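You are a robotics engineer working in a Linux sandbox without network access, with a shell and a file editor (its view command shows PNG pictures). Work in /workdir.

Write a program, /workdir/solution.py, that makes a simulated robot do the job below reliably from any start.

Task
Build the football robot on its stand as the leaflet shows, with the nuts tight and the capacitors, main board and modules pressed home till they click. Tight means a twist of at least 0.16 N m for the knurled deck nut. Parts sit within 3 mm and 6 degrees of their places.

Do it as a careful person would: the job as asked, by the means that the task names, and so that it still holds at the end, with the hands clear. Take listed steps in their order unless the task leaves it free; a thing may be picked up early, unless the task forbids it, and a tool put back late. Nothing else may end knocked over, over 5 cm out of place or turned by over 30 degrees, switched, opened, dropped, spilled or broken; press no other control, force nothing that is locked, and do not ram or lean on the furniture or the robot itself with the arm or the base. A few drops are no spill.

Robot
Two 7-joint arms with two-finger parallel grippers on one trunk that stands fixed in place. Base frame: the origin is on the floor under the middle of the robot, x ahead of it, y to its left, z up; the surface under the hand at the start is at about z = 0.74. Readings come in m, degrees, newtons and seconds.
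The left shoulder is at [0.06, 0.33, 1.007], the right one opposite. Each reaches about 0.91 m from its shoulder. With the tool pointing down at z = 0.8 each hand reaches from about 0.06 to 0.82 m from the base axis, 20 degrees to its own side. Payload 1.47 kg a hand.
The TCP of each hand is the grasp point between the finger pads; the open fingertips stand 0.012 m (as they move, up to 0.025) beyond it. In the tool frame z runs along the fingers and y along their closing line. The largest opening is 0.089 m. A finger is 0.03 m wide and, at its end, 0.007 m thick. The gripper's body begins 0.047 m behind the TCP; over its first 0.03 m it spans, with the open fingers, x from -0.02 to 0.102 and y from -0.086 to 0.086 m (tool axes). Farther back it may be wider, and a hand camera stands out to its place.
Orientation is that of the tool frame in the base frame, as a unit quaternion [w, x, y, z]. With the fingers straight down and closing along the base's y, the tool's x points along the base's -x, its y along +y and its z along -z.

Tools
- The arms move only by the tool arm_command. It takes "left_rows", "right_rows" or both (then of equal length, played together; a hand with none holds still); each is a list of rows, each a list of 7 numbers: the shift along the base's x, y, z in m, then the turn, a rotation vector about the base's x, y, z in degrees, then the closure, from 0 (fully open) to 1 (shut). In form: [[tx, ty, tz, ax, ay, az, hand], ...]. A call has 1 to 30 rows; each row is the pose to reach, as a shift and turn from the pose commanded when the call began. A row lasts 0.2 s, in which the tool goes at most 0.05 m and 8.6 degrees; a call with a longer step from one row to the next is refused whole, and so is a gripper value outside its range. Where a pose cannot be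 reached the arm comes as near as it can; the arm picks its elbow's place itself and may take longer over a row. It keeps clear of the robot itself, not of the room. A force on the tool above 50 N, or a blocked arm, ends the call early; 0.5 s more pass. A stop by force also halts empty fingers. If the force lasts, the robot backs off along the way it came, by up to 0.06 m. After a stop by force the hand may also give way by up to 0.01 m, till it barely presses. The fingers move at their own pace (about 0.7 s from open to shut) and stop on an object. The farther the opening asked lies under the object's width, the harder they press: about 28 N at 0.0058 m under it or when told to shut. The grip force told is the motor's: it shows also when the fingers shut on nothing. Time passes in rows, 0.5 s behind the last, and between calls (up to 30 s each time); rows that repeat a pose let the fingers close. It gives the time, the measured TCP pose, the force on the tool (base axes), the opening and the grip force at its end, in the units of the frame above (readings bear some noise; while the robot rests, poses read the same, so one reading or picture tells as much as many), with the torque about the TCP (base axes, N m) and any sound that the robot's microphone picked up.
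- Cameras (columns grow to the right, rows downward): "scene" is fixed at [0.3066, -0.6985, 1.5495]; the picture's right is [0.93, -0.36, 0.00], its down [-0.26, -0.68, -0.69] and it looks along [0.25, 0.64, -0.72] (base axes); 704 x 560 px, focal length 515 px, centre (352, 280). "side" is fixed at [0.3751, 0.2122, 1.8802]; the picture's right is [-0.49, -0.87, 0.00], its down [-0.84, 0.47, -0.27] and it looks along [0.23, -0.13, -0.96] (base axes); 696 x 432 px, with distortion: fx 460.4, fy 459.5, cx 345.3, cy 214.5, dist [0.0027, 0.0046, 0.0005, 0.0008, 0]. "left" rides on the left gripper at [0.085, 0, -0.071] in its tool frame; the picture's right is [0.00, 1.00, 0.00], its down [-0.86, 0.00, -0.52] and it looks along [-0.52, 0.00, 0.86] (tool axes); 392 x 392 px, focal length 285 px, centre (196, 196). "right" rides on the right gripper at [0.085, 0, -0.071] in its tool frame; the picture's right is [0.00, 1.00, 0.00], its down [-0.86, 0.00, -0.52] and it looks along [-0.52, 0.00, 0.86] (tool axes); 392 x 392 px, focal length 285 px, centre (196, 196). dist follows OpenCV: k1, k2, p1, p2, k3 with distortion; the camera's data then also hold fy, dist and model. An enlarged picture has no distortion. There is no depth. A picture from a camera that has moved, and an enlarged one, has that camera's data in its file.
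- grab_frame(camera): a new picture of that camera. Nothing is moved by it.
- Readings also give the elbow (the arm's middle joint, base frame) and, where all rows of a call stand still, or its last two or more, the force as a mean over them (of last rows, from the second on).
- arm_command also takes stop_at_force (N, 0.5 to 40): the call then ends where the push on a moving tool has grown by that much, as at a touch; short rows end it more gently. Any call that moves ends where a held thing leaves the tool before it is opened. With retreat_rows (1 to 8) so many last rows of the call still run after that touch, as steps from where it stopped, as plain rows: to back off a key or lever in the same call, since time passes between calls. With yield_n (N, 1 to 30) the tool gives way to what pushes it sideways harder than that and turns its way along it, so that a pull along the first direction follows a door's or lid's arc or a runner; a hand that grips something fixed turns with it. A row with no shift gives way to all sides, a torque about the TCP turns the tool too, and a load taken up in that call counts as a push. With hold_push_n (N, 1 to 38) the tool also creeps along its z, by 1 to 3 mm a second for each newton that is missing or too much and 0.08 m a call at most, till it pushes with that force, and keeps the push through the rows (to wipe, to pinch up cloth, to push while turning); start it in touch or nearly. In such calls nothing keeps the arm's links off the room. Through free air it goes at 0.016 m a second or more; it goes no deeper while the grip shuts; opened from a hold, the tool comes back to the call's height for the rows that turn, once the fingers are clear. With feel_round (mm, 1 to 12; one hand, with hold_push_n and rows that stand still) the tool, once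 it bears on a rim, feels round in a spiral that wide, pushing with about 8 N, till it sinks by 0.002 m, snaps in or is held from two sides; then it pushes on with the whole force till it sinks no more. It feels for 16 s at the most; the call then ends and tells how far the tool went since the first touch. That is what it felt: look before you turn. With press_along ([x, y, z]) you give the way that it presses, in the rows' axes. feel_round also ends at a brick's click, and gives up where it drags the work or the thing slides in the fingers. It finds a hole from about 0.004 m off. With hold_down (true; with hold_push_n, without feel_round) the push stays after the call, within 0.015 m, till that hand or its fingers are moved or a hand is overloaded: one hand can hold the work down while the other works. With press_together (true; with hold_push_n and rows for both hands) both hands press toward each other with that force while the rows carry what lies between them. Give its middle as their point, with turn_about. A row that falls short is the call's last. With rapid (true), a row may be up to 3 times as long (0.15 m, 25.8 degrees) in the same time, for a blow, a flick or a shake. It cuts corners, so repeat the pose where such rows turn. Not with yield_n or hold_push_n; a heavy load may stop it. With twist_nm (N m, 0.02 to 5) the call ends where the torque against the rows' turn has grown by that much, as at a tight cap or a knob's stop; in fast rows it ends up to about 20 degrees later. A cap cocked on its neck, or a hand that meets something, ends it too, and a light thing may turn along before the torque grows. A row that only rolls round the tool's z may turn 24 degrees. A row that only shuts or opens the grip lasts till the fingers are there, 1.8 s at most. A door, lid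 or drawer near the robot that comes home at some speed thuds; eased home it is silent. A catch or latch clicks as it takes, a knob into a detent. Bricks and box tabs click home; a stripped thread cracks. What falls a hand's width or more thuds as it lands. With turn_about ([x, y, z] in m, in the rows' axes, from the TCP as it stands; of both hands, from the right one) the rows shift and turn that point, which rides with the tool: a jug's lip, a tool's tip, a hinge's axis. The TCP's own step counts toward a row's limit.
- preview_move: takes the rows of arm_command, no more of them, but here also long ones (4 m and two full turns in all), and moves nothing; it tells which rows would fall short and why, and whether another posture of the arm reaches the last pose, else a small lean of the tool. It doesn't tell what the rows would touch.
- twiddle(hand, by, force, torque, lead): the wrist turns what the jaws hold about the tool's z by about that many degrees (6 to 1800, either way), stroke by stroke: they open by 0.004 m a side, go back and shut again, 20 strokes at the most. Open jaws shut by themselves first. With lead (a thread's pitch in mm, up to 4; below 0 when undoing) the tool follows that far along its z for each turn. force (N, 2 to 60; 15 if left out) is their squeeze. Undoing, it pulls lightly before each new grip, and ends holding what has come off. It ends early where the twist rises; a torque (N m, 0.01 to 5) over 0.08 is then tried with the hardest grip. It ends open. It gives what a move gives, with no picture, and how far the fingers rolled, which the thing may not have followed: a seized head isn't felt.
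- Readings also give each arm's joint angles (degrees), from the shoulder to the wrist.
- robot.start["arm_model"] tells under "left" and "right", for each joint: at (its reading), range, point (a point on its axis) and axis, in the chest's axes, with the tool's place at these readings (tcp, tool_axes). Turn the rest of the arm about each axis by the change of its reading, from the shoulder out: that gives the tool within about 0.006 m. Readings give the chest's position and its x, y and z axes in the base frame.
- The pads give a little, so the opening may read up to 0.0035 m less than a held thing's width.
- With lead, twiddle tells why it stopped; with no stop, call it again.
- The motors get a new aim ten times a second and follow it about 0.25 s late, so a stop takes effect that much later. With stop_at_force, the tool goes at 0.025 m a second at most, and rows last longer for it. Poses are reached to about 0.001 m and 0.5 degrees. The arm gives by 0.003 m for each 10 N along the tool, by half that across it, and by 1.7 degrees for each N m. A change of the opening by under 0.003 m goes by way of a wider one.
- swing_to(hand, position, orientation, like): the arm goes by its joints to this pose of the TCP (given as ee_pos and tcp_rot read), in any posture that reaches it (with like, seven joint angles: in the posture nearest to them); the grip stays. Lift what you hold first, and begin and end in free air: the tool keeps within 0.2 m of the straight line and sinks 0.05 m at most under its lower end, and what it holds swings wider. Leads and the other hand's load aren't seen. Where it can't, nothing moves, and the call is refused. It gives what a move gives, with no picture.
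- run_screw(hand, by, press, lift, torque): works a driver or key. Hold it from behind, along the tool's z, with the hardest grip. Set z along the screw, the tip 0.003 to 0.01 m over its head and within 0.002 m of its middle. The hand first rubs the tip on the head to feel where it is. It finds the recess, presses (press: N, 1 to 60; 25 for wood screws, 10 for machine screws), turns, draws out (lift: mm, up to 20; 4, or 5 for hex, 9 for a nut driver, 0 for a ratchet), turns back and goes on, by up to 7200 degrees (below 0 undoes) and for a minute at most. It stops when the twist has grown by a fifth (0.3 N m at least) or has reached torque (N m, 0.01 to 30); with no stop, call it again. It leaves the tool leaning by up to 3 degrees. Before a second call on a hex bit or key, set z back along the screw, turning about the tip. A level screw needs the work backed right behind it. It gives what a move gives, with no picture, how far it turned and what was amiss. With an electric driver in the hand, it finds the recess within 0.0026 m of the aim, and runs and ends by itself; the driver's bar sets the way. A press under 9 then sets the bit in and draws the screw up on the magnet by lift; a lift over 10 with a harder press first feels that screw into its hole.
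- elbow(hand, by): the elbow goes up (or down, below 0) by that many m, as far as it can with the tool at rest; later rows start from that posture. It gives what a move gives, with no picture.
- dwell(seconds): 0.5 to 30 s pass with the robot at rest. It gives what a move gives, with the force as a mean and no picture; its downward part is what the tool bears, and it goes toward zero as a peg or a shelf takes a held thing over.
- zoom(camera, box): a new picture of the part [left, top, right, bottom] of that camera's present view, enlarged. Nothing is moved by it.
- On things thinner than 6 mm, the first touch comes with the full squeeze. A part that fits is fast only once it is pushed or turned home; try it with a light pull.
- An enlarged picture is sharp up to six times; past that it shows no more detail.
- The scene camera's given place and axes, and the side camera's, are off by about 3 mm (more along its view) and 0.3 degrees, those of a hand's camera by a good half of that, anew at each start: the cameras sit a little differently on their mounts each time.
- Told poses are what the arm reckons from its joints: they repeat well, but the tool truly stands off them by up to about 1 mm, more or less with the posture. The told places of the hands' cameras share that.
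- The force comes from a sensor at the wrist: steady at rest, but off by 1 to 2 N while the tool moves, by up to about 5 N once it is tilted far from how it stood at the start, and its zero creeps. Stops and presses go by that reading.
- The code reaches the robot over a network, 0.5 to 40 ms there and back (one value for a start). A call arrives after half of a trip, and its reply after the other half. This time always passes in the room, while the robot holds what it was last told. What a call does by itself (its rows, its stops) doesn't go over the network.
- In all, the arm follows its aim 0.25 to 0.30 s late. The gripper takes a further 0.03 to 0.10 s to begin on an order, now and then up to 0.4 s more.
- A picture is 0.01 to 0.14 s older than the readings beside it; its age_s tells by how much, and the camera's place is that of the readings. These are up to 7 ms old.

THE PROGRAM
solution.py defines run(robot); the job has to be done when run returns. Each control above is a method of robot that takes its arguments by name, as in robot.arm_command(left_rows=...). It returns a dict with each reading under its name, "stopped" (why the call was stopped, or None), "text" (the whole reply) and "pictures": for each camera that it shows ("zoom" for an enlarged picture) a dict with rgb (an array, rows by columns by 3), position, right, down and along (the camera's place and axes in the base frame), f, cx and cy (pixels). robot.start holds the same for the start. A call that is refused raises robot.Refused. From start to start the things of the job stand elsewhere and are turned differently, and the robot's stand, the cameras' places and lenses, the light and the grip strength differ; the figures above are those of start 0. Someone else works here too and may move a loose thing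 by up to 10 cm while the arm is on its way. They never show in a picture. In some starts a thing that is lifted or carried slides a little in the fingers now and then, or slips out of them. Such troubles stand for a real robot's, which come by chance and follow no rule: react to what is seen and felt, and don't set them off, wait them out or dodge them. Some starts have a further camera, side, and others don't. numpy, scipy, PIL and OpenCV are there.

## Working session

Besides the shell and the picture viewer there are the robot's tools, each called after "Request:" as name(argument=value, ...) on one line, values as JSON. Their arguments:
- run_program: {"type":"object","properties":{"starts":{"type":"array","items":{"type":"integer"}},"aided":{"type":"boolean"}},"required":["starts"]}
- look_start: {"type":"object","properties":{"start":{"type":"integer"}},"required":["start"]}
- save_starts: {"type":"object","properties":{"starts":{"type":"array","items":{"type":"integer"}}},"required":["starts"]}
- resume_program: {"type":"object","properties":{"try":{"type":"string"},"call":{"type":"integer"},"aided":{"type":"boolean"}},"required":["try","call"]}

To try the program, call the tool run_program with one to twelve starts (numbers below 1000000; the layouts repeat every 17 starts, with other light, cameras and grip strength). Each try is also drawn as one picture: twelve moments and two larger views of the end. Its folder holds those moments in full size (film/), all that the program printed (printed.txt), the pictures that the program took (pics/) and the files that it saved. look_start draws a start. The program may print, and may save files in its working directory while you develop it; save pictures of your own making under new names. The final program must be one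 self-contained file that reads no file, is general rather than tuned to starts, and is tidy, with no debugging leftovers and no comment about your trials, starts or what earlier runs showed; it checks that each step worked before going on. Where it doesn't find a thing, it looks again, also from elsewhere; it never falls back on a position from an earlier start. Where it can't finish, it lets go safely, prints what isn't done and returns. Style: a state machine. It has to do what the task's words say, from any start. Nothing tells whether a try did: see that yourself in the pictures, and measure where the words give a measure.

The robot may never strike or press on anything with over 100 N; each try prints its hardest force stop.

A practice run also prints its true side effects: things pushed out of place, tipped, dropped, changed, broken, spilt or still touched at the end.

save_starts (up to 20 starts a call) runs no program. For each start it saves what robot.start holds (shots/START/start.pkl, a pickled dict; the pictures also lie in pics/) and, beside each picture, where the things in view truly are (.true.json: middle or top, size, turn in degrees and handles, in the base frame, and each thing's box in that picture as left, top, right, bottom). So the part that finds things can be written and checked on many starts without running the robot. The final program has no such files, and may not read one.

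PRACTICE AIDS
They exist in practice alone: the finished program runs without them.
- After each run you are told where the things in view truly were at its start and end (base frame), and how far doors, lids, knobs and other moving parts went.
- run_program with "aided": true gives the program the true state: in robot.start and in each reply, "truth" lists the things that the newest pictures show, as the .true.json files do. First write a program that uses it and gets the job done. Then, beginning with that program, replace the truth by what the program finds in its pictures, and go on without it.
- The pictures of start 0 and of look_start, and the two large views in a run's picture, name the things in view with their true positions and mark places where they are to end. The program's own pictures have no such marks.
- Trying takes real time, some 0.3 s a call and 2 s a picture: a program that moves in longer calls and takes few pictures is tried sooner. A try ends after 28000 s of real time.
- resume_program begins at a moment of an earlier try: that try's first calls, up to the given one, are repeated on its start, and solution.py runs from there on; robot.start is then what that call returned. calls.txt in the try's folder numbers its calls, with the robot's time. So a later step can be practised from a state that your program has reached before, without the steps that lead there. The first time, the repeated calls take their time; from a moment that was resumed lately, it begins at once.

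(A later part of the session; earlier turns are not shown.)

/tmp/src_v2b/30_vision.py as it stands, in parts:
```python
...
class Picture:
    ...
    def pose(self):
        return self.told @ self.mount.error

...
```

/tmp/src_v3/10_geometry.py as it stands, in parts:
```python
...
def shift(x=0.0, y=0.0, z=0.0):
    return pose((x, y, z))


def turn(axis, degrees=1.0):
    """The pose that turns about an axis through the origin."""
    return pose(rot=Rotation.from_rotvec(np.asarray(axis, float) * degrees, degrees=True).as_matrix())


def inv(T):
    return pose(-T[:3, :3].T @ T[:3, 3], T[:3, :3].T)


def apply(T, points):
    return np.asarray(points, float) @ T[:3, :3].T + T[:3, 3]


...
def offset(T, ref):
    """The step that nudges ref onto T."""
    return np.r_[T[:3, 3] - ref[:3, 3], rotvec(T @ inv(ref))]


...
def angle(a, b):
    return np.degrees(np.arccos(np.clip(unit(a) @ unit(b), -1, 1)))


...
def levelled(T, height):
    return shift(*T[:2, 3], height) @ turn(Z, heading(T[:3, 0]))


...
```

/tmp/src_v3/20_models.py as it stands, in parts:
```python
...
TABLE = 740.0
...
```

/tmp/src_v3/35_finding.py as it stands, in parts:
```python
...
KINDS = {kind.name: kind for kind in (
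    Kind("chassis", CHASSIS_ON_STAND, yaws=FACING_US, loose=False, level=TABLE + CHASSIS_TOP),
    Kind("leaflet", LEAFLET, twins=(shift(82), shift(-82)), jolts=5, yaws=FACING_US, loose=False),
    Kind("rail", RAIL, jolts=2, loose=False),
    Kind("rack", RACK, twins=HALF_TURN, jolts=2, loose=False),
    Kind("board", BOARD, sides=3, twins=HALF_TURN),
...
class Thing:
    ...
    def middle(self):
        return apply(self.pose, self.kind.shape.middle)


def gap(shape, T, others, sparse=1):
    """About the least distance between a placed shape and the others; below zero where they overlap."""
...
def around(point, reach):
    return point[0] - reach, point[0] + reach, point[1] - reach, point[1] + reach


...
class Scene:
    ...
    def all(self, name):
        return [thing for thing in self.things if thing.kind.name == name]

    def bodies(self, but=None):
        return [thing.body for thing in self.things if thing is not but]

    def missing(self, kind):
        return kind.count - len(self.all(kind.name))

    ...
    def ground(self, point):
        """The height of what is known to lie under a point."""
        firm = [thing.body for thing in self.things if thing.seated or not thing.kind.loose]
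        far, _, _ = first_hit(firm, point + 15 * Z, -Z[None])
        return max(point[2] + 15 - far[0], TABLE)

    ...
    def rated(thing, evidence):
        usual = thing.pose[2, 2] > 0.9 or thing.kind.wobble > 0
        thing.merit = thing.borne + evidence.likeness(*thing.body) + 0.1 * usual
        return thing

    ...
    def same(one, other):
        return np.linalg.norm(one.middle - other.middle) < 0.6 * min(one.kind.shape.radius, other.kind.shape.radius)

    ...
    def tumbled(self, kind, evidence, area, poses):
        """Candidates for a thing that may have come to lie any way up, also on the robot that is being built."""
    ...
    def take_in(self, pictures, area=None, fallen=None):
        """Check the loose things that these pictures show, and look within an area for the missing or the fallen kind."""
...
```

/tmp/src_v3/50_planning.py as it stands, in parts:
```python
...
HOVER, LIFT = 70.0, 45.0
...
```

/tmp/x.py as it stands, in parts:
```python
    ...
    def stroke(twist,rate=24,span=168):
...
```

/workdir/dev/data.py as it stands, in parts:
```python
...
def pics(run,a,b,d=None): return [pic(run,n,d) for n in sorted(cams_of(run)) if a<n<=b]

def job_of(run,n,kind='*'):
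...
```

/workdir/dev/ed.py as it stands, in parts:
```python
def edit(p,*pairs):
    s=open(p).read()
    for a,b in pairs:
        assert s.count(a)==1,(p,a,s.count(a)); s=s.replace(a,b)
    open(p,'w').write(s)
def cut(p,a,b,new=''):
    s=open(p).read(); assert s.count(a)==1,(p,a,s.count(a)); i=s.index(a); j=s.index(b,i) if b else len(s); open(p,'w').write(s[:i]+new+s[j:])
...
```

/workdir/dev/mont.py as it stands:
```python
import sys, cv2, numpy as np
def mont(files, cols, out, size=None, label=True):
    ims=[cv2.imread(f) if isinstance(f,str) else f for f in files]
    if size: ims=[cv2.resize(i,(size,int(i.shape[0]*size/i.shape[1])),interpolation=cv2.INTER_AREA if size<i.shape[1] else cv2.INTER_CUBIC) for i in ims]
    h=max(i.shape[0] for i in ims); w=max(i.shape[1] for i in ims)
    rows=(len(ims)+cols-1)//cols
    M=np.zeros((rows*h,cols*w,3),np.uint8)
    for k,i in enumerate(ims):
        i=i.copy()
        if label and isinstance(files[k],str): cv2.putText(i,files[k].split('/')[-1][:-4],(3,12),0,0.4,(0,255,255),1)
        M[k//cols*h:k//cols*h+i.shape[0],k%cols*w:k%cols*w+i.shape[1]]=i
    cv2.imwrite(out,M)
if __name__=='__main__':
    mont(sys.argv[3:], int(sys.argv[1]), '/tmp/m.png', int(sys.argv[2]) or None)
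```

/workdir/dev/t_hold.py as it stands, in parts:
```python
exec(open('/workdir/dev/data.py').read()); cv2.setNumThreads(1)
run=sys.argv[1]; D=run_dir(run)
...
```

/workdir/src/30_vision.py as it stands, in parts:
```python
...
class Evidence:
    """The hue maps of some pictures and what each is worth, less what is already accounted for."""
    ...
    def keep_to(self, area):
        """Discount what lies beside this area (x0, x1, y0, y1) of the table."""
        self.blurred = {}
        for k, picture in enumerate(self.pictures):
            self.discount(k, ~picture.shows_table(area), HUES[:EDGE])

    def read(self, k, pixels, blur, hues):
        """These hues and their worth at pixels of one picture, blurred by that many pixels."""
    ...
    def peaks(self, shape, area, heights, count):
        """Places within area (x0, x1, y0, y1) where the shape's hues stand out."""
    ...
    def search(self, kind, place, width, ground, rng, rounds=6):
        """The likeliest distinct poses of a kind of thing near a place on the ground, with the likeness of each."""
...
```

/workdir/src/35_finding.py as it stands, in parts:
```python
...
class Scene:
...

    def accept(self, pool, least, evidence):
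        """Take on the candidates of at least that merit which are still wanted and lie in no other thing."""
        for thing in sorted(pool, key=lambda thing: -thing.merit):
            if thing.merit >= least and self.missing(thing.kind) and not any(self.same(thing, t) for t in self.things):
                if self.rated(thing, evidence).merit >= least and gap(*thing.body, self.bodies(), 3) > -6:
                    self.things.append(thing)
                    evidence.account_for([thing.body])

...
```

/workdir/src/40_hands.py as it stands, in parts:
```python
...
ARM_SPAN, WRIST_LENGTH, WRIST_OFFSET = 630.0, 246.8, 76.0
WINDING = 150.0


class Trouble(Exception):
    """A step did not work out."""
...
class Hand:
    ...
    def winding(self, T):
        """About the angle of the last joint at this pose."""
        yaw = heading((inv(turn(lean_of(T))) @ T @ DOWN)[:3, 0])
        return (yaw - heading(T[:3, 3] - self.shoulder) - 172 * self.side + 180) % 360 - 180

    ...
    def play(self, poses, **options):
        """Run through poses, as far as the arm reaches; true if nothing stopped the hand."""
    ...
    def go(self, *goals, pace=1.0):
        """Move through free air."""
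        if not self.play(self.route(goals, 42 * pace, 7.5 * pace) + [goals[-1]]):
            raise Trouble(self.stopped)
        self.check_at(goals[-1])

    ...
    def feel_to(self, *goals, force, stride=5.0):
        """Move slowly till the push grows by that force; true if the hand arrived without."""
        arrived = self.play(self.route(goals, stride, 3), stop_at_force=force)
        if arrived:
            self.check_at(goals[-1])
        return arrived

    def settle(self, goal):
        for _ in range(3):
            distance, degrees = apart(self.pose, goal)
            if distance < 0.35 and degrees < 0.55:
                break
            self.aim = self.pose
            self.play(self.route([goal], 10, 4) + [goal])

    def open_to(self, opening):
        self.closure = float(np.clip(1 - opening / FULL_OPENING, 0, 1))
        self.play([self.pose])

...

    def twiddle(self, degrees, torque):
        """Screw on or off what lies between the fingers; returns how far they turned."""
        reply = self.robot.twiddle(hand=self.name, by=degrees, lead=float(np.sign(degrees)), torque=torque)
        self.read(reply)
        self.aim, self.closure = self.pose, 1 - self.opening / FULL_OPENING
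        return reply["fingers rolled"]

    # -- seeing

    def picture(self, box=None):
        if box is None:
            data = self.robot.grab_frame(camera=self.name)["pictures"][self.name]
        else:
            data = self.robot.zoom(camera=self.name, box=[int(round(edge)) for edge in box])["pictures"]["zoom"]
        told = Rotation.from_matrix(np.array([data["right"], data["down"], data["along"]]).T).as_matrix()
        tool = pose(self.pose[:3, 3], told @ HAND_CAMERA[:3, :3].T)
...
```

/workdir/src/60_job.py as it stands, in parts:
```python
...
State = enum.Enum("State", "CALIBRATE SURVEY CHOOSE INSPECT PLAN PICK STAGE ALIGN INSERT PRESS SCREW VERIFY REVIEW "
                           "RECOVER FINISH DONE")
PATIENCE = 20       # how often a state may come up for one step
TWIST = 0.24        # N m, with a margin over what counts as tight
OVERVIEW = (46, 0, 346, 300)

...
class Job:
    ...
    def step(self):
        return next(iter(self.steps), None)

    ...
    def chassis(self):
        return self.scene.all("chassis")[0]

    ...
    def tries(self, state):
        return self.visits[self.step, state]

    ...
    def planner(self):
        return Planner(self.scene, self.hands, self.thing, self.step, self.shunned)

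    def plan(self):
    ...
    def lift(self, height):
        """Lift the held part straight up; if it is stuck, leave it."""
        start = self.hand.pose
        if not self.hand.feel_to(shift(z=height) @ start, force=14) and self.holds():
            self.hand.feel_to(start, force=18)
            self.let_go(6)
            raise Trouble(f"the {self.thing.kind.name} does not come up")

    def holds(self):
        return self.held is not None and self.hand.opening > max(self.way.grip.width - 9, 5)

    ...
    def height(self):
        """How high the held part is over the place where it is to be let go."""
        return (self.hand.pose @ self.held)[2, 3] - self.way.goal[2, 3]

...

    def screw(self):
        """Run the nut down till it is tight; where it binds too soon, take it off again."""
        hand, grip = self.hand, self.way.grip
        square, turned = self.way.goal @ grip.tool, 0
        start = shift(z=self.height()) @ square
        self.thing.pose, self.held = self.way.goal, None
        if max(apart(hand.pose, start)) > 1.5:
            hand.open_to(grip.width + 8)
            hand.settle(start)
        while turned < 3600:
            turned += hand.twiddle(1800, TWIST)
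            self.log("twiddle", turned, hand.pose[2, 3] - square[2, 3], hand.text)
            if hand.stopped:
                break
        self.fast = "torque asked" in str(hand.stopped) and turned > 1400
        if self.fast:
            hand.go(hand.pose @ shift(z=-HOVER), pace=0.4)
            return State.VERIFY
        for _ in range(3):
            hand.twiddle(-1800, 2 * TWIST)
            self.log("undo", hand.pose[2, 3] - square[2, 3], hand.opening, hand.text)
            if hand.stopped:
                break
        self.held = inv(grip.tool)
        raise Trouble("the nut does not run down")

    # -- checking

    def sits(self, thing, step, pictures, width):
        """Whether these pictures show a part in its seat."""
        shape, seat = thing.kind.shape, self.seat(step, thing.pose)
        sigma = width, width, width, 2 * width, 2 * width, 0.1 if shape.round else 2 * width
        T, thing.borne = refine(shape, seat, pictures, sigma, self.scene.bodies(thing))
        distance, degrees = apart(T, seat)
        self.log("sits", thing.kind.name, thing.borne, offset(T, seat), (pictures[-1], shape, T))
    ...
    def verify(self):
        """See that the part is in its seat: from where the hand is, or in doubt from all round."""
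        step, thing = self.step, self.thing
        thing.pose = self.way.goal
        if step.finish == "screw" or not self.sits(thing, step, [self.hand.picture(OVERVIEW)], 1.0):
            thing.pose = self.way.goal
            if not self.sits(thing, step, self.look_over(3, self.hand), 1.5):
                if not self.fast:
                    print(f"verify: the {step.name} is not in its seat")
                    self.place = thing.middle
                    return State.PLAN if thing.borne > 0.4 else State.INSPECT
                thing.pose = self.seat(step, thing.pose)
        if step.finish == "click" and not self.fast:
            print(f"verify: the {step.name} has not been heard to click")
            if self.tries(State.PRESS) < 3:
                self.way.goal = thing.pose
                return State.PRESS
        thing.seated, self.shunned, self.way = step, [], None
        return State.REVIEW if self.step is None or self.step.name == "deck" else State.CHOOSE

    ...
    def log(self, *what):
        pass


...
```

```bash
cd /workdir; cp -r src /tmp/src_v4
python - <<'EOF'
exec(open('/workdir/dev/ed.py').read())
cut(H,'    def twiddle(self, degrees, torque):','    # -- seeing','''    def stroke(self, middle, opening, twist):
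        """Grip a nut anew and turn it on about that pose till the twist rises by so much; returns how far the fingers turned."""
        def rolls(degrees, lead):
            return [self.pose @ turn(Z, a) @ shift(z=lead * a / 360) for a in np.linspace(0, degrees, 2 + int(abs(degrees) / 23))[1:]]

        self.open_to(opening)
        self.play(rolls(self.winding(self.pose) - STROKE / 2, 0) + [middle @ turn(Z, self.winding(middle) - STROKE / 2)] * 2)
        self.open_to(0)
        self.play(rolls(STROKE, THREAD), twist_nm=twist)
        return STROKE / 2 - self.winding(self.pose)

    def unscrew(self):
        for _ in range(6):
            self.read(self.robot.twiddle(hand=self.name, by=-1800, lead=-THREAD, force=30, torque=0.5))
            self.aim = self.pose
            if "come off" in str(self.stopped):
                break
        self.open_to(0)

''')
edit(H,('WINDING = 150.0\n','WINDING = 150.0\nSTROKE, THREAD = 168.0, 1.0     # degrees that a nut is turned from one grip, and its pitch\n'))
edit(J,('TWIST = 0.24        # N m, with a margin over what counts as tight\n','TWISTS = (0.24,) * 15 + (0.2, 0.2, 0.18, 0.18, 0.17, 0.17)     # N m, stroke by stroke: a weak grip slips at the highest\n'))
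cut(J,'    def screw(self):','    # -- checking','''    def screw(self):
        """Run the nut down till it is tight; where it binds too soon or does not take, bring it off again."""
        hand, grip, turned = self.hand, self.way.grip, 0
        tool = levelled(hand.pose @ self.held, self.way.goal[2, 3] + self.height()) @ grip.tool
        self.thing.pose, self.held, self.place = self.way.goal, None, self.way.goal[:3, 3]
        hand.open_to(grip.width + 8)
        hand.settle(tool)
        for twist in TWISTS:
            turned += hand.stroke(shift(z=max(-THREAD * turned / 360, self.way.goal[2, 3] + grip.tool[2, 3] - tool[2, 3])) @ tool,
                                  grip.width + 8, twist)
            self.log("stroke", twist, turned, offset(hand.pose, tool)[:3], hand.force, hand.torque[2], hand.opening)
            if abs(hand.opening - grip.width) > 3:
                raise Trouble("the nut is not on its post")
            if hand.stopped:
                break
        self.fast = bool(hand.stopped) and turned > 1400
        if hand.stopped and not self.fast:
            hand.unscrew()
        if not self.fast and hand.feel_to(shift(z=8) @ hand.pose, force=4, stride=2):
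            self.held = inv(grip.tool)
            raise Trouble("the nut does not run down")
        hand.open_to(grip.width + 8)
        hand.go(hand.pose @ shift(z=-HOVER), pace=0.4)
        return State.VERIFY

''')
edit(J,('''                if not self.fast:
                    print(f"verify: the {step.name} is not in its seat")''','''                if not self.fast and step.finish != "screw":
                    print(f"verify: the {step.name} is not in its seat")'''),
('''        if step.finish == "click" and not self.fast:
            print(f"verify: the {step.name} has not been heard to click")
            if self.tries(State.PRESS) < 3:
                self.way.goal = thing.pose
                return State.PRESS
''','''        if step.finish == "click" and not self.fast and self.tries(State.PRESS) < 3:
            self.way.goal = thing.pose
            return State.PRESS
        if step.finish != "rest" and not self.fast:
            print(f"perhaps not done: {step}")
'''),
('''        start = self.hand.pose
        if not self.hand.feel_to(shift(z=height) @ start, force=14) and self.holds():''','''        start = self.hand.pose
        on_robot = np.linalg.norm((start - self.chassis.pose)[:2, 3]) < 100
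        if not self.hand.feel_to(shift(z=height) @ start, force=min(5 + self.tries(State.RECOVER), 14) if on_robot else 14) \\
                and self.holds():'''))
EOF
cat dev/ed.py; sed -n 1,200p runs/022_start7/log.txt | cut -c1-200 | sed -n '18,75p'
```

```text
def edit(p,*pairs):
    s=open(p).read()
    for a,b in pairs:
        assert s.count(a)==1,(p,a,s.count(a)); s=s.replace(a,b)
    open(p,'w').write(s)
def cut(p,a,b,new=''):
    s=open(p).read(); assert s.count(a)==1,(p,a,s.count(a)); i=s.index(a); j=s.index(b,i) if b else len(s); open(p,'w').write(s[:i]+new+s[j:])
G,PA,M,V,F,H,PL,J=['/workdir/src/'+n for n in('10_geometry.py','15_paints.py','20_models.py','30_vision.py','35_finding.py','40_hands.py','50_planning.py','60_job.py')]
     68 held 0.51 [-0.1   0.07 -0.04 -0.04 -0.07  0.07] 0.52 [ 1.    0.05  0.05 -0.04  1.37  0.02] 25.90
     71 held 0.49 [-0.   -0.01 -0.03 -0.02  0.11  0.03] 0.50 [ 0.21 -0.03  0.22 -0.01 -0.55 -0.02] 25.90
     72 chassis 0.46 [-0.38  0.06  0.16 -0.02 -0.01 -0.07]
72 INSERT solenoid t559 r148 tangle 19 46
     75 over 10.55 [ 0.24 -0.28 10.55 -0.42  0.33 -0.21]
     76 down 8.05 [ 0.64  1.02  8.05 -0.3  -0.01 -0.21] [-0.8  0.   0.3] True [] [ 223. -184. 1209.]
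      ! 77 stopped in row 3 (right hand): it sank and bears again, or is held from two sides; the commanded pose is now the measured one
     77 felt 0.95 [-2.76 -0.48  0.95  0.16  0.45  0.02] [-0.79 -0.24  5.21] the right tool went since the first touch: [-0.0029, -0.0011, -0.0069]
79 VERIFY solenoid t577 r162 tangle 19 45
     80 sits solenoid 0.45 [-0.48 -0.78  0.3   0.12 -0.4  -0.09]
80 CHOOSE dribbler t578 r162 tangle 19 45
80 INSPECT dribbler t578 r162 tangle 19 45
    [440.  13. 768.] merit 1.66 borne 0.66 [truth-est [-0.4  0.1 -0.5] tilt 0/0 yaw 41.0/41]
86 PLAN dribbler t594 r177 tangle 19 47
    left w16 lean 0>0 tilt 0>0 open 32 final True goal [525.   0. 768.]
86 PICK dribbler t594 r177 tangle 19 47
     90 hover 0.67 [truth-est [-0.7 -0.4 -0.6] tilt 0/0 yaw 41.0/41]
     92 grip 16.00 16 [ 0.02 -0.11  0.25]
     94 held 0.75 [ 0.14 -0.12  0.07  0.14  0.18 -0.12] 0.75 [ 0.44 -0.14 -0.34  0.16  0.22 -0.1 ] 16.00
94 ALIGN dribbler t617 r199 tangle 35 25
      ! 95 heard: thud
      ! 95 stopped in row 16 (left hand): the held thing left the tool; the commanded pose is now the measured one
     95 trouble stopped in row 16 (left hand): the held thing left the tool; the commanded pose is now the measured one
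95 RECOVER dribbler t622 r204 tangle 38 25
96 INSPECT dribbler t623 r205 tangle 38 25
    [441.  13. 813.] merit 1.66 borne 0.66 [truth-est [118.3 -21.2 -10.7] tilt 84/0 yaw 89.0/42]
111 SURVEY dribbler t674 r245 tangle 55 25
    chassis 1.54 leaflet 1.37 rack 1.47 rail 1.42 capacitor 1.61 solenoid 1.50 gyro 1.82 radio 1.77 deck 1.72 board 1.71 sleeve 1.68 sleeve 1.68 sleeve 1.67 battery 1.58 capacitor 1.54 drive 1.56 driv
145 REVIEW dribbler t744 r290 tangle 40 31
     152 chassis 0.46 [-0.27 -0.9   0.45 -0.02 -0.07  0.17]
     152 sits solenoid 0.31 [-1.47  0.34  0.05 -0.35  0.55  0.32]
    chassis [584.56  -0.71 768.  ] -89.65055492605553
152 CHOOSE dribbler t778 r329 tangle 40 53
152 INSPECT dribbler t778 r329 tangle 40 53
    [441.  13. 813.] merit 1.66 borne 0.66 [truth-est [118.3 -21.2 -10.7] tilt 84/0 yaw 89.0/42]
165 SURVEY dribbler t834 r365 tangle 40 29
    chassis 1.54 leaflet 1.37 rack 1.47 rail 1.42 capacitor 1.61 solenoid 1.50 gyro 1.81 sleeve 1.75 radio 1.74 sleeve 1.73 board 1.72 deck 1.72 sleeve 1.67 battery 1.60 capacitor 1.51 drive 1.56 driv
199 REVIEW dribbler t914 r414 tangle 45 97
     206 chassis 0.44 [-0.07  0.1   0.38 -0.04 -0.08  0.03]
     206 sits solenoid 0.32 [-1.77  0.19  0.56  0.19  0.89 -0.46]
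    chassis [584.49  -0.61 768.  ] -89.6247367799583
206 CHOOSE dribbler t946 r454 tangle 45 88
206 INSPECT dribbler t946 r454 tangle 45 88
    [441.  13. 813.] merit 1.66 borne 0.66 [truth-est [118.3 -21.2 -10.7] tilt 84/0 yaw 89.0/42]
221 SURVEY dribbler t1012 r498 tangle 45 30
    chassis 1.54 leaflet 1.37 rack 1.47 rail 1.42 solenoid 1.50 capacitor 1.78 gyro 1.79 radio 1.77 sleeve 1.74 sleeve 1.72 board 1.71 deck 1.71 sleeve 1.65 battery 1.56 capacitor 1.47 drive 1.56 driv
255 REVIEW dribbler t1069 r546 tangle 45 50
     262 chassis 0.47 [ 0.28 -0.2  -0.02 -0.01 -0.05 -0.02]
     262 sits solenoid 0.26 [-0.41  0.02 -0.07 -0.07 -1.71 -0.13]
    chassis [584.77  -0.81 768.  ] -89.64269667126659
262 CHOOSE dribbler t1095 r573 tangle 45 73
262 INSPECT dribbler t1095 r573 tangle 45 73
    [441.  13. 813.] merit 1.66 borne 0.66 [truth-est [118.3 -21.2 -10.7] tilt 84/0 yaw 89.0/42]
276 SURVEY dribbler t1136 r609 tangle 45 74
    chassis 1.54 leaflet 1.37 rack 1.47 rail 1.42 solenoid 1.50 capacitor 1.78 gyro 1.79 sleeve 1.74 radio 1.72 deck 1.72 board 1.72 sleeve 1.69 sleeve 1.64 battery 1.61 capacitor 1.54 drive 1.58 driv
310 REVIEW dribbler t1199 r659 tangle 50 121
     319 chassis 0.45 [ 0.01  0.18  0.31 -0.04 -0.07  0.01]
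     319 sits solenoid 0.33 [-2.29 -1.57 -1.43 -1.78  2.79 -1.43]
```

```bash
cd /workdir; ls runs/022_start7/p_01[0-1]*.jpg runs/022_start7/p_009*.jpg; python dev/mont.py 3 480 $(ls runs/022_start7/p_009[6-9].jpg runs/022_start7/p_010*.jpg runs/022_start7/p_011[01].jpg 2>/dev/null)
```

```text
runs/022_start7/p_0090.jpg
runs/022_start7/p_0094.jpg
runs/022_start7/p_0099.jpg
runs/022_start7/p_0101.jpg
runs/022_start7/p_0104.jpg
runs/022_start7/p_0106.jpg
runs/022_start7/p_0108.jpg
runs/022_start7/p_0111.jpg
runs/022_start7/p_0115.jpg
runs/022_start7/p_0116.jpg
runs/022_start7/p_0118.jpg
runs/022_start7/p_0119.jpg
```

View /tmp/m.png

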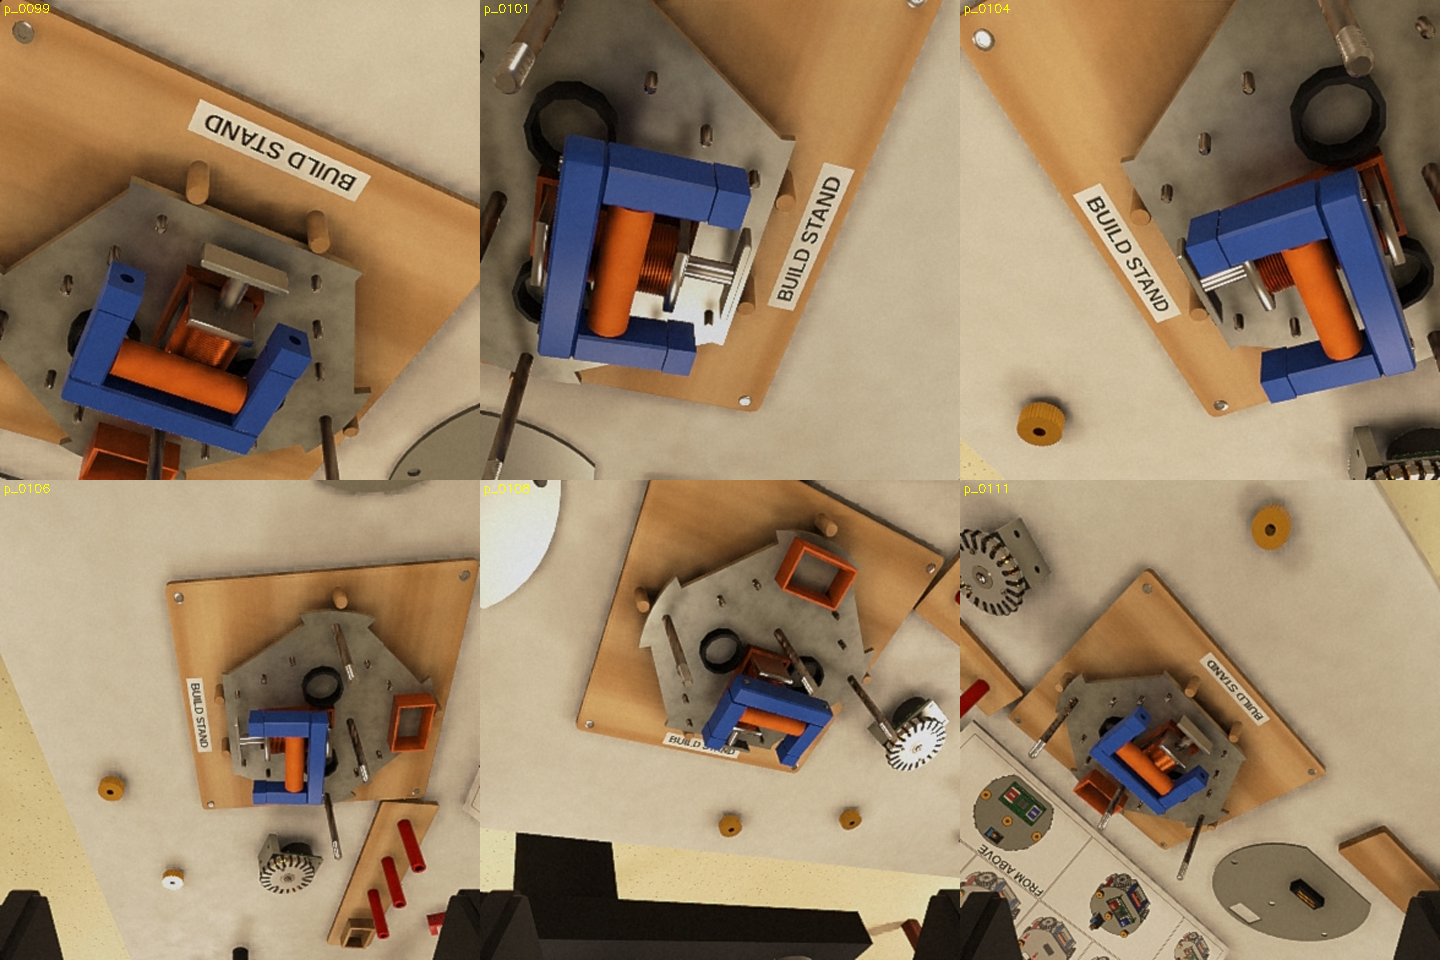

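```bash
cd /workdir; cat > /tmp/t1.py <<'EOF'
exec(open('/workdir/dev/data.py').read())
job,d=job_of('022_start7',96,'INSPECT')
sc=job.scene; print(job.place,[t.kind.name for t in sc.things])
P=pics('022_start7',96,104); kind=KINDS['dribbler']
ev=Evidence(P,sc.bodies(),wary=False); ev.keep_to(sc.table)
area=around(job.place,kind.shape.radius+45)
heights=np.arange(TABLE + 8, TABLE + kind.shape.radius + 105, np.clip(kind.shape.radius / 2, 8, 16))
pk=ev.peaks(kind.shape,area,heights,12); print(np.array(pk).round(0))
for p in pk[:5]:
    print(p,sc.ground(p),[(apply(T,kind.shape.middle).round(0),round(angle(T[:3,2],Z)),round(float(l),2)) for T,l in ev.search(dataclasses.replace(kind,sides=6,wobble=22),p,12,sc.ground(p),sc.rng,6)[:3]])
t0=time.time()
for th in sc.tumbled(kind,ev,area,[]): print(th.middle.round(1),angle(th.pose[:3,2],Z),th.borne,th.merit,gap(*th.body,sc.bodies(),3),[ (t.kind.name) for t in sc.things if sc.same(th,t)])
print(time.time()-t0)
EOF
python /tmp/t1.py; sed -n '/def read(self, k/,/def likeness/p' src/30_vision.py
```

```text
[525.15   1.07 760.  ] ['chassis', 'leaflet', 'rack', 'rail', 'board', 'deck', 'sleeve', 'sleeve', 'sleeve', 'gyro', 'radio', 'battery', 'drive', 'drive', 'drive', 'capacitor', 'capacitor', 'drive', 'nut', 'nut', 'solenoid', 'nut']
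[[575. -20. 780.]]
[574.94 -20.24 780.  ] 768.0 [(array([557.,  -7., 804.]), 76, 0.86), (array([558.,  -8., 806.]), 97, 0.84), (array([560.,  -7., 804.]), 104, 0.84)]
[563.1  -6.6 795.2] 0.39160541456733977 0.09362064258719564 0.8321104960456603 -2.473537703029507 ['chassis', 'solenoid']
[559.   -8.4 802.9] 85.39368372708904 0.4863838472437401 1.3726856091046182 0.4787256404015139 ['solenoid']
2.0091395378112793
    def read(self, k, pixels, blur, hues):
        """These hues and their worth at pixels of one picture, blurred by that many pixels."""
        key = k, int(round(2 * np.log2(max(blur, 0.7)))), *hues
        if key not in self.blurred:
            blur = 2 ** (key[1] / 2)
            shrink, layers = max(1, int(blur / 1.5)), []
            for maps, hue in itertools.product((self.hues, self.worth), hues):
                small = cv2.resize(maps[k][..., hue] / np.float32(255), None, fx=1 / shrink, fy=1 / shrink, interpolation=cv2.INTER_AREA)
                edges = maps is self.hues and hue == EDGE
                layers.append(np.pad(blur_hue(small * shrink if edges else small, edges * EDGE, blur / shrink), 1))
            self.blurred[key] = shrink, np.dstack(layers)
        shrink, small = self.blurred[key]
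        cells = np.clip((pixels + 0.5) / shrink + 1, 0, np.array(small.shape[1::-1]) - 1).astype(np.int32)
        return np.split(small[cells[..., 1], cells[..., 0]], 2, -1)

    def peaks(self, shape, area, heights, count):
        """Places within area (x0, x1, y0, y1) where the shape's hues stand out."""
        self.blurred = {}
        shares = looks(shape)[1][1][..., 3:-1].sum((0, 1)) * np.where(np.array(HUES) == EDGE, 0.6, 1)
        hues = np.flatnonzero(shares > 0.25 * shares.max())
        shares = shares[hues] / shares[hues].sum()
        size = min(shape.radius, 90)
        step = np.clip(size / 4, 4, 12)
        grid = np.stack(np.meshgrid(np.arange(*area[:2], step), np.arange(*area[2:], step), heights, indexing="ij"), -1)
        total, weight = np.zeros((2, *grid.shape[:3]))
        for k, picture in enumerate(self.pictures):
            pixels, depth = picture.project(grid)
            shown = picture.shows(pixels)
            if shown.any():
                seen, worth = self.read(k, pixels[shown], 0.35 * size * picture.f / np.median(depth[shown]), hues)
                total[shown] += np.exp(0.5 * np.log(seen + 1e-3) @ shares)
                weight[shown] += worth @ shares
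        score = total / (weight + 0.7) - 0.0007 * (grid[..., 2] - heights[0])
        flat = score.max(2) + 1e-7 * grid[..., 0, :2] @ (1, 0.37)
        tops = np.argwhere((flat == ndimage.maximum_filter(flat, 2 * int(0.6 * size / step) + 1)) & (flat > 0.08))
        tops = sorted(map(tuple, tops), key=lambda cell: -flat[cell])[:count]
        return [grid[cell][score[cell].argmax()] for cell in tops]

    def rate(self, shape, places, turns, level):
        """For many poses (middle, rotation): how much hue each explains, and how alike model and pictures are."""
        blur, rows = looks(shape)[level]
        used = np.flatnonzero(rows[..., 3:-1].any((0, 1)))
        rows = rows[..., [0, 1, 2, *(3 + used), -1]]
        cross, own, other = np.zeros((3, len(places)))
        for k, picture in enumerate(self.pictures):
            centre, depth = picture.project(np.median(places, 0))
            if not picture.shows(centre, -0.7 * shape.radius * picture.f / depth):
                continue
            eye = picture.pose
            view = rows[(np.einsum("hij,hi->hj", turns, eye[:3, 3] - places) @ VIEW_DIRECTIONS.T).argmax(1)]
            into = (eye[:3, :3].T @ turns).astype(np.float32)
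            local = (view[..., :3] - shape.middle.astype(np.float32)) @ into.transpose(0, 2, 1)
            local += apply(inv(eye), places)[:, None].astype(np.float32)
            pixels = local[..., :2] * (picture.f / np.maximum(local[..., 2:], 1)) + picture.centre.astype(np.float32)
            seen, worth = self.read(k, pixels, blur * picture.f / depth, used)
            model = view[..., 3:-1]
            cross += np.einsum("hnc,hnc->h", model, seen)
            own += np.einsum("hnc,hnc->h", model * model, worth)
            other += np.einsum("hnc,hnc->h", seen * view[..., -1:], seen)
        return 2 * cross - own, 2 * cross / (own + other + 0.5)

    def likeness(self, shape, T):
```

```bash
cd /workdir; python - <<'EOF'
exec(open('/workdir/dev/ed.py').read())
edit(F,('''    def accept(self, pool, least, evidence):''','''    def collides(self, one, other):
        if not self.same(one, other):
            return gap(*one.body, [other.body], 3) < -6
        return one.kind is other.kind or min(gap(*one.body, [other.body]), gap(*other.body, [one.body])) < -1.5

    def accept(self, pool, least, evidence):'''),
('''            if thing.merit >= least and self.missing(thing.kind) and not any(self.same(thing, t) for t in self.things):
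                if self.rated(thing, evidence).merit >= least and gap(*thing.body, self.bodies(), 3) > -6:
''','''            if thing.merit >= least and self.missing(thing.kind) and not any(self.collides(thing, t) for t in self.things):
                if self.rated(thing, evidence).merit >= least:
'''))
EOF
cat > /tmp/t1.py <<'EOF'
exec(open('/workdir/dev/data.py').read())
job,d=job_of('022_start7',96,'INSPECT')
sc=job.scene
P=pics('022_start7',96,104); kind=KINDS['dribbler']
for f in (None,kind):
    sc.take_in(P,around(job.place,kind.shape.radius+45),f)
    print([(t.kind.name,t.middle.round(0),round(t.merit,2)) for t in sc.things if t.kind.name in('dribbler','solenoid','nut')])
job.thing=sc.all('dribbler')[0]; t0=time.time(); w=job.planner().plan(); print(time.time()-t0)
print(w.hand.name,w.grip.width,angle((job.thing.pose@w.grip.tool)[:3,2],-Z),angle((w.goal@w.grip.tool)[:3,2],-Z),angle(w.goal[:3,2],Z),w.opening,w.final,w.goal[:3,3])
EOF
python /tmp/t1.py; grep -n -A12 "CHOOSE capacitor" runs/022_start10/log.txt | cut -c1-170 | sed -n '1,60p'; ls runs/022_start10/state_03[5-9]* runs/022_start10/state_04[0-2]*
```

```text
[('nut', array([ 433., -409.,  747.]), np.float64(1.2)), ('nut', array([ 434., -206.,  747.]), np.float64(1.56)), ('solenoid', array([557.,  -1., 782.]), np.float64(1.5)), ('nut', array([401., -71., 747.]), np.float64(1.49))]
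[('nut', array([ 433., -409.,  747.]), np.float64(1.2)), ('nut', array([ 434., -206.,  747.]), np.float64(1.56)), ('solenoid', array([557.,  -1., 782.]), np.float64(1.5)), ('nut', array([401., -71., 747.]), np.float64(1.49)), ('dribbler', array([559.,  -8., 804.]), np.float64(1.36))]
0.9099142551422119
right 76 12.607118615359752 12.607118615359752 83.39293467940041 89.0 False [ 511.53 -301.65  747.97]
166:334 CHOOSE capacitor t1224 r754 tangle 28 20
167-334 INSPECT capacitor t1224 r754 tangle 28 20
168-    [ 590. -397.  766.] merit 1.70 borne 0.73 [truth-est [ 0.1 -0.7 -0.9] tilt 0/0 yaw 53.0/141]
169-341 PLAN capacitor t1239 r778 tangle 33 26
170-    right w22 lean 0>0 tilt 0>0 open 38 final True goal [587. -85. 768.]
171-341 PICK capacitor t1240 r778 tangle 33 26
172-     344 hover 0.70 [truth-est [ 0.4 -1.1 -0.9] tilt 0/0 yaw 53.0/24]
173-     349 grip 22.00 22 [0.77 0.15 0.24]
174-     351 held 0.78 [ 0.08  0.35 -0.06 -0.44  0.11  0.  ] 0.78 [ 0.28  0.39 -0.47 -0.54 -0.07  0.  ] 22.00
175-351 ALIGN capacitor t1252 r797 tangle 33 10
176-     353 held 0.56 [-0.02  0.03 -0.01 -0.11 -0.05  0.  ] 0.57 [ 0.21  0.08 -0.44 -0.17 -0.21  0.  ] 22.00
177-     356 held 0.58 [ 0.06  0.03 -0.04 -0.06  0.05  0.  ] 0.59 [ 0.29  0.06 -0.48 -0.1  -0.15  0.  ] 22.00
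178-     357 chassis 0.44 [-0.14  0.91  0.19  0.01  0.01  0.11]
--
187:364 CHOOSE capacitor t1277 r815 tangle 33 25
188-364 INSPECT capacitor t1277 r815 tangle 33 25
189-    [466. -94. 752.] merit 1.46 borne 0.55 [truth-est [ 0.4  0.6 -0.5] tilt 90/90 yaw 4.0/-86]
190-370 PLAN capacitor t1290 r831 tangle 33 27
191:370 CHOOSE capacitor t1290 r831 tangle 33 27
192-370 INSPECT capacitor t1290 r831 tangle 33 27
193-    [466. -93. 752.] merit 1.49 borne 0.58 [truth-est [ 0.2  0.3 -0.8] tilt 90/90 yaw 4.0/-86]
194-377 PLAN capacitor t1307 r850 tangle 33 20
195:377 CHOOSE capacitor t1307 r850 tangle 33 20
196-377 INSPECT capacitor t1307 r850 tangle 33 20
197-    [466. -94. 752.] merit 1.46 borne 0.55 [truth-est [ 0.1  0.6 -1.1] tilt 90/90 yaw 4.0/-86]
198-384 PLAN capacitor t1321 r866 tangle 33 38
199:384 CHOOSE capacitor t1322 r866 tangle 33 38
200-384 INSPECT capacitor t1322 r866 tangle 33 38
201-    [466. -93. 752.] merit 1.47 borne 0.57 [truth-est [ 0.3  0.2 -1. ] tilt 90/90 yaw 4.0/-86]
202-391 PLAN capacitor t1336 r885 tangle 33 32
203:391 CHOOSE capacitor t1337 r885 tangle 33 32
204-391 INSPECT capacitor t1337 r885 tangle 33 32
205-    [466. -93. 752.] merit 1.49 borne 0.59 [truth-est [ 0.2  0.3 -1. ] tilt 90/91 yaw 4.0/-86]
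206-397 PLAN capacitor t1349 r900 tangle 33 29
207:397 CHOOSE capacitor t1350 r900 tangle 33 29
208-397 INSPECT capacitor t1350 r900 tangle 33 29
209-    [466. -93. 752.] merit 1.47 borne 0.55 [truth-est [ 0.3  0.2 -1.2] tilt 90/91 yaw 4.0/-87]
210-404 PLAN capacitor t1363 r917 tangle 33 20
211:404 CHOOSE capacitor t1363 r917 tangle 33 20
212-404 INSPECT capacitor t1363 r917 tangle 33 20
213-    [466. -93. 752.] merit 1.55 borne 0.62 [truth-est [ 0.2  0.2 -1. ] tilt 90/91 yaw 4.0/-86]
214-411 PLAN capacitor t1377 r936 tangle 33 40
215:411 CHOOSE capacitor t1377 r936 tangle 33 40
216-411 INSPECT capacitor t1377 r936 tangle 33 40
217-    [466. -93. 752.] merit 1.51 borne 0.60 [truth-est [ 0.2  0.4 -0.8] tilt 90/90 yaw 4.0/-86]
218-418 PLAN capacitor t1392 r954 tangle 33 28
219:418 CHOOSE capacitor t1393 r954 tangle 33 28
220-418 INSPECT capacitor t1393 r954 tangle 33 28
221-    [466. -93. 752.] merit 1.52 borne 0.58 [truth-est [ 0.2  0.3 -0.9] tilt 90/91 yaw 4.0/-86]
222-424 PLAN capacitor t1406 r968 tangle 33 31
223:424 CHOOSE capacitor t1406 r968 tangle 33 31
224-424 INSPECT capacitor t1406 r968 tangle 33 31
225-    [466. -93. 752.] merit 1.46 borne 0.54 [truth-est [ 0.1  0.4 -1.1] tilt 90/91 yaw 4.0/-87]
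226-431 PLAN capacitor t1423 r984 tangle 33 21
227:431 CHOOSE capacitor t1423 r984 tangle 33 21
228-431 INSPECT capacitor t1423 r984 tangle 33 21
229-    [466. -93. 752.] merit 1.48 borne 0.57 [truth-est [ 0.1  0.3 -0.9] tilt 90/91 yaw 4.0/-87]
230-437 PLAN capacitor t1437 r1001 tangle 33 23
231:437 CHOOSE capacitor t1438 r1001 tangle 33 23
232-437 INSPECT capacitor t1438 r1001 tangle 33 23
runs/022_start10/state_0351_ALIGN.pkl
runs/022_start10/state_0357_INSERT.pkl
runs/022_start10/state_0361_PRESS.pkl
runs/022_start10/state_0363_VERIFY.pkl
runs/022_start10/state_0364_CHOOSE.pkl
runs/022_start10/state_0364_INSPECT.pkl
runs/022_start10/state_0370_CHOOSE.pkl
runs/022_start10/state_0370_INSPECT.pkl
runs/022_start10/state_0370_PLAN.pkl
runs/022_start10/state_0377_CHOOSE.pkl
runs/022_start10/state_0377_INSPECT.pkl
runs/022_start10/state_0377_PLAN.pkl
runs/022_start10/state_0384_CHOOSE.pkl
runs/022_start10/state_0384_INSPECT.pkl
runs/022_start10/state_0384_PLAN.pkl
runs/022_start10/state_0391_CHOOSE.pkl
runs/022_start10/state_0391_INSPECT.pkl
runs/022_start10/state_0391_PLAN.pkl
runs/022_start10/state_0397_CHOOSE.pkl
runs/022_start10/state_0397_INSPECT.pkl
runs/022_start10/state_0397_PLAN.pkl
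runs/022_start10/state_0404_CHOOSE.pkl
runs/022_start10/state_0404_INSPECT.pkl
runs/022_start10/state_0404_PLAN.pkl
runs/022_start10/state_0411_CHOOSE.pkl
runs/022_start10/state_0411_INSPECT.pkl
runs/022_start10/state_0411_PLAN.pkl
runs/022_start10/state_0418_CHOOSE.pkl
runs/022_start10/state_0418_INSPECT.pkl
runs/022_start10/state_0418_PLAN.pkl
runs/022_start10/state_0424_CHOOSE.pkl
runs/022_start10/state_0424_INSPECT.pkl
runs/022_start10/state_0424_PLAN.pkl
```

```bash
cd /workdir; python dev/mont.py 3 480 $(ls runs/022_start10/p_036[5-9].jpg runs/022_start10/p_0370.jpg 2>/dev/null) shots/10/pics/*scene*.png; ls shots/10/pics; cat shots/10/pics/*scene*.true.json | head -c 2500
```

```text
000_left.json
000_left.png
000_left.true.json
000_right.json
000_right.png
000_right.true.json
000_scene.json
000_scene.png
000_scene.true.json
000_side.json
000_side.png
000_side.true.json
{"time_s": 0.0, "things": [{"name": "drive unit", "centre": [0.412, 0.349, 0.759], "size": [0.04, 0.057, 0.064], "yaw": -14.0, "tilt": 95, "foot_top_z": [0.736, 0.782], "box": [259, 149, 288, 176]}, {"name": "drive unit", "centre": [0.603, 0.519, 0.759], "size": [0.04, 0.057, 0.064], "yaw": 88.0, "tilt": 95, "foot_top_z": [0.736, 0.782], "box": [316, 79, 331, 105]}, {"name": "drive unit", "centre": [0.449, 0.238, 0.776], "size": [0.04, 0.057, 0.064], "yaw": 177.0, "tilt": 0, "foot_top_z": [0.744, 0.808], "box": [293, 173, 314, 203]}, {"name": "drive unit", "centre": [0.418, -0.087, 0.759], "size": [0.04, 0.057, 0.064], "yaw": -24.0, "tilt": 95, "foot_top_z": [0.736, 0.782], "box": [337, 295, 367, 324]}, {"name": "kicker solenoid", "centre": [0.475, -0.216, 0.754], "size": [0.034, 0.071, 0.028], "yaw": -109.0, "tilt": 0, "foot_top_z": [0.74, 0.768], "box": [385, 344, 423, 364]}, {"name": "dribbler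 head", "centre": [0.473, -0.527, 0.767], "size": [0.076, 0.016, 0.054], "yaw": -110.0, "tilt": 0, "foot_top_z": [0.74, 0.794], "box": [471, 470, 492, 522]}, {"name": "spacer sleeve", "centre": [0.712, -0.254, 0.778], "size": [0.013, 0.013, 0.058], "yaw": -91.0, "tilt": 0, "foot_top_z": [0.749, 0.807], "box": [513, 311, 525, 330]}, {"name": "spacer sleeve", "centre": [0.71, -0.309, 0.778], "size": [0.013, 0.013, 0.058], "yaw": -91.0, "tilt": 0, "foot_top_z": [0.749, 0.807], "box": [527, 333, 539, 352]}, {"name": "spacer sleeve", "centre": [0.709, -0.364, 0.778], "size": [0.013, 0.013, 0.058], "yaw": -91.0, "tilt": 0, "foot_top_z": [0.749, 0.807], "box": [541, 357, 554, 376]}, {"name": "deck plate", "centre": [0.616, 0.17, 0.747], "size": [0.175, 0.157, 0.015], "yaw": -87.0, "tilt": 0, "foot_top_z": [0.74, 0.755], "box": [404, 174, 419, 209]}, {"name": "battery pack", "centre": [0.635, -0.449, 0.795], "size": [0.034, 0.019, 0.11], "yaw": 123.0, "tilt": 0, "foot_top_z": [0.74, 0.85], "box": [524, 402, 554, 434]}, {"name": "kicker capacitor", "centre": [0.59, -0.398, 0.765], "size": [0.022, 0.022, 0.05], "yaw": 53.0, "tilt": 0, "foot_top_z": [0.74, 0.79], "box": [494, 398, 510, 418]}, {"name": "kicker capacitor", "centre": [0.466, -0.093, 0.751], "size": [0.022, 0.022, 0.05], "yaw": 4.0, "tilt": 90, "foot_top_z": [0.736, 0.766], "box": [364, 295, 384, 320]}, {"name": "knurled deck nut", "centre": [0.504, -0.362, 0.747], "size": [0.023, 0.023, 0.014], "yaw": -63.0, "tilt": 0, "foot_top_z": [0.74, 0.754], "box": [445, 406, 458, 419]}, {"name": "knurled deck nut", "centr
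```

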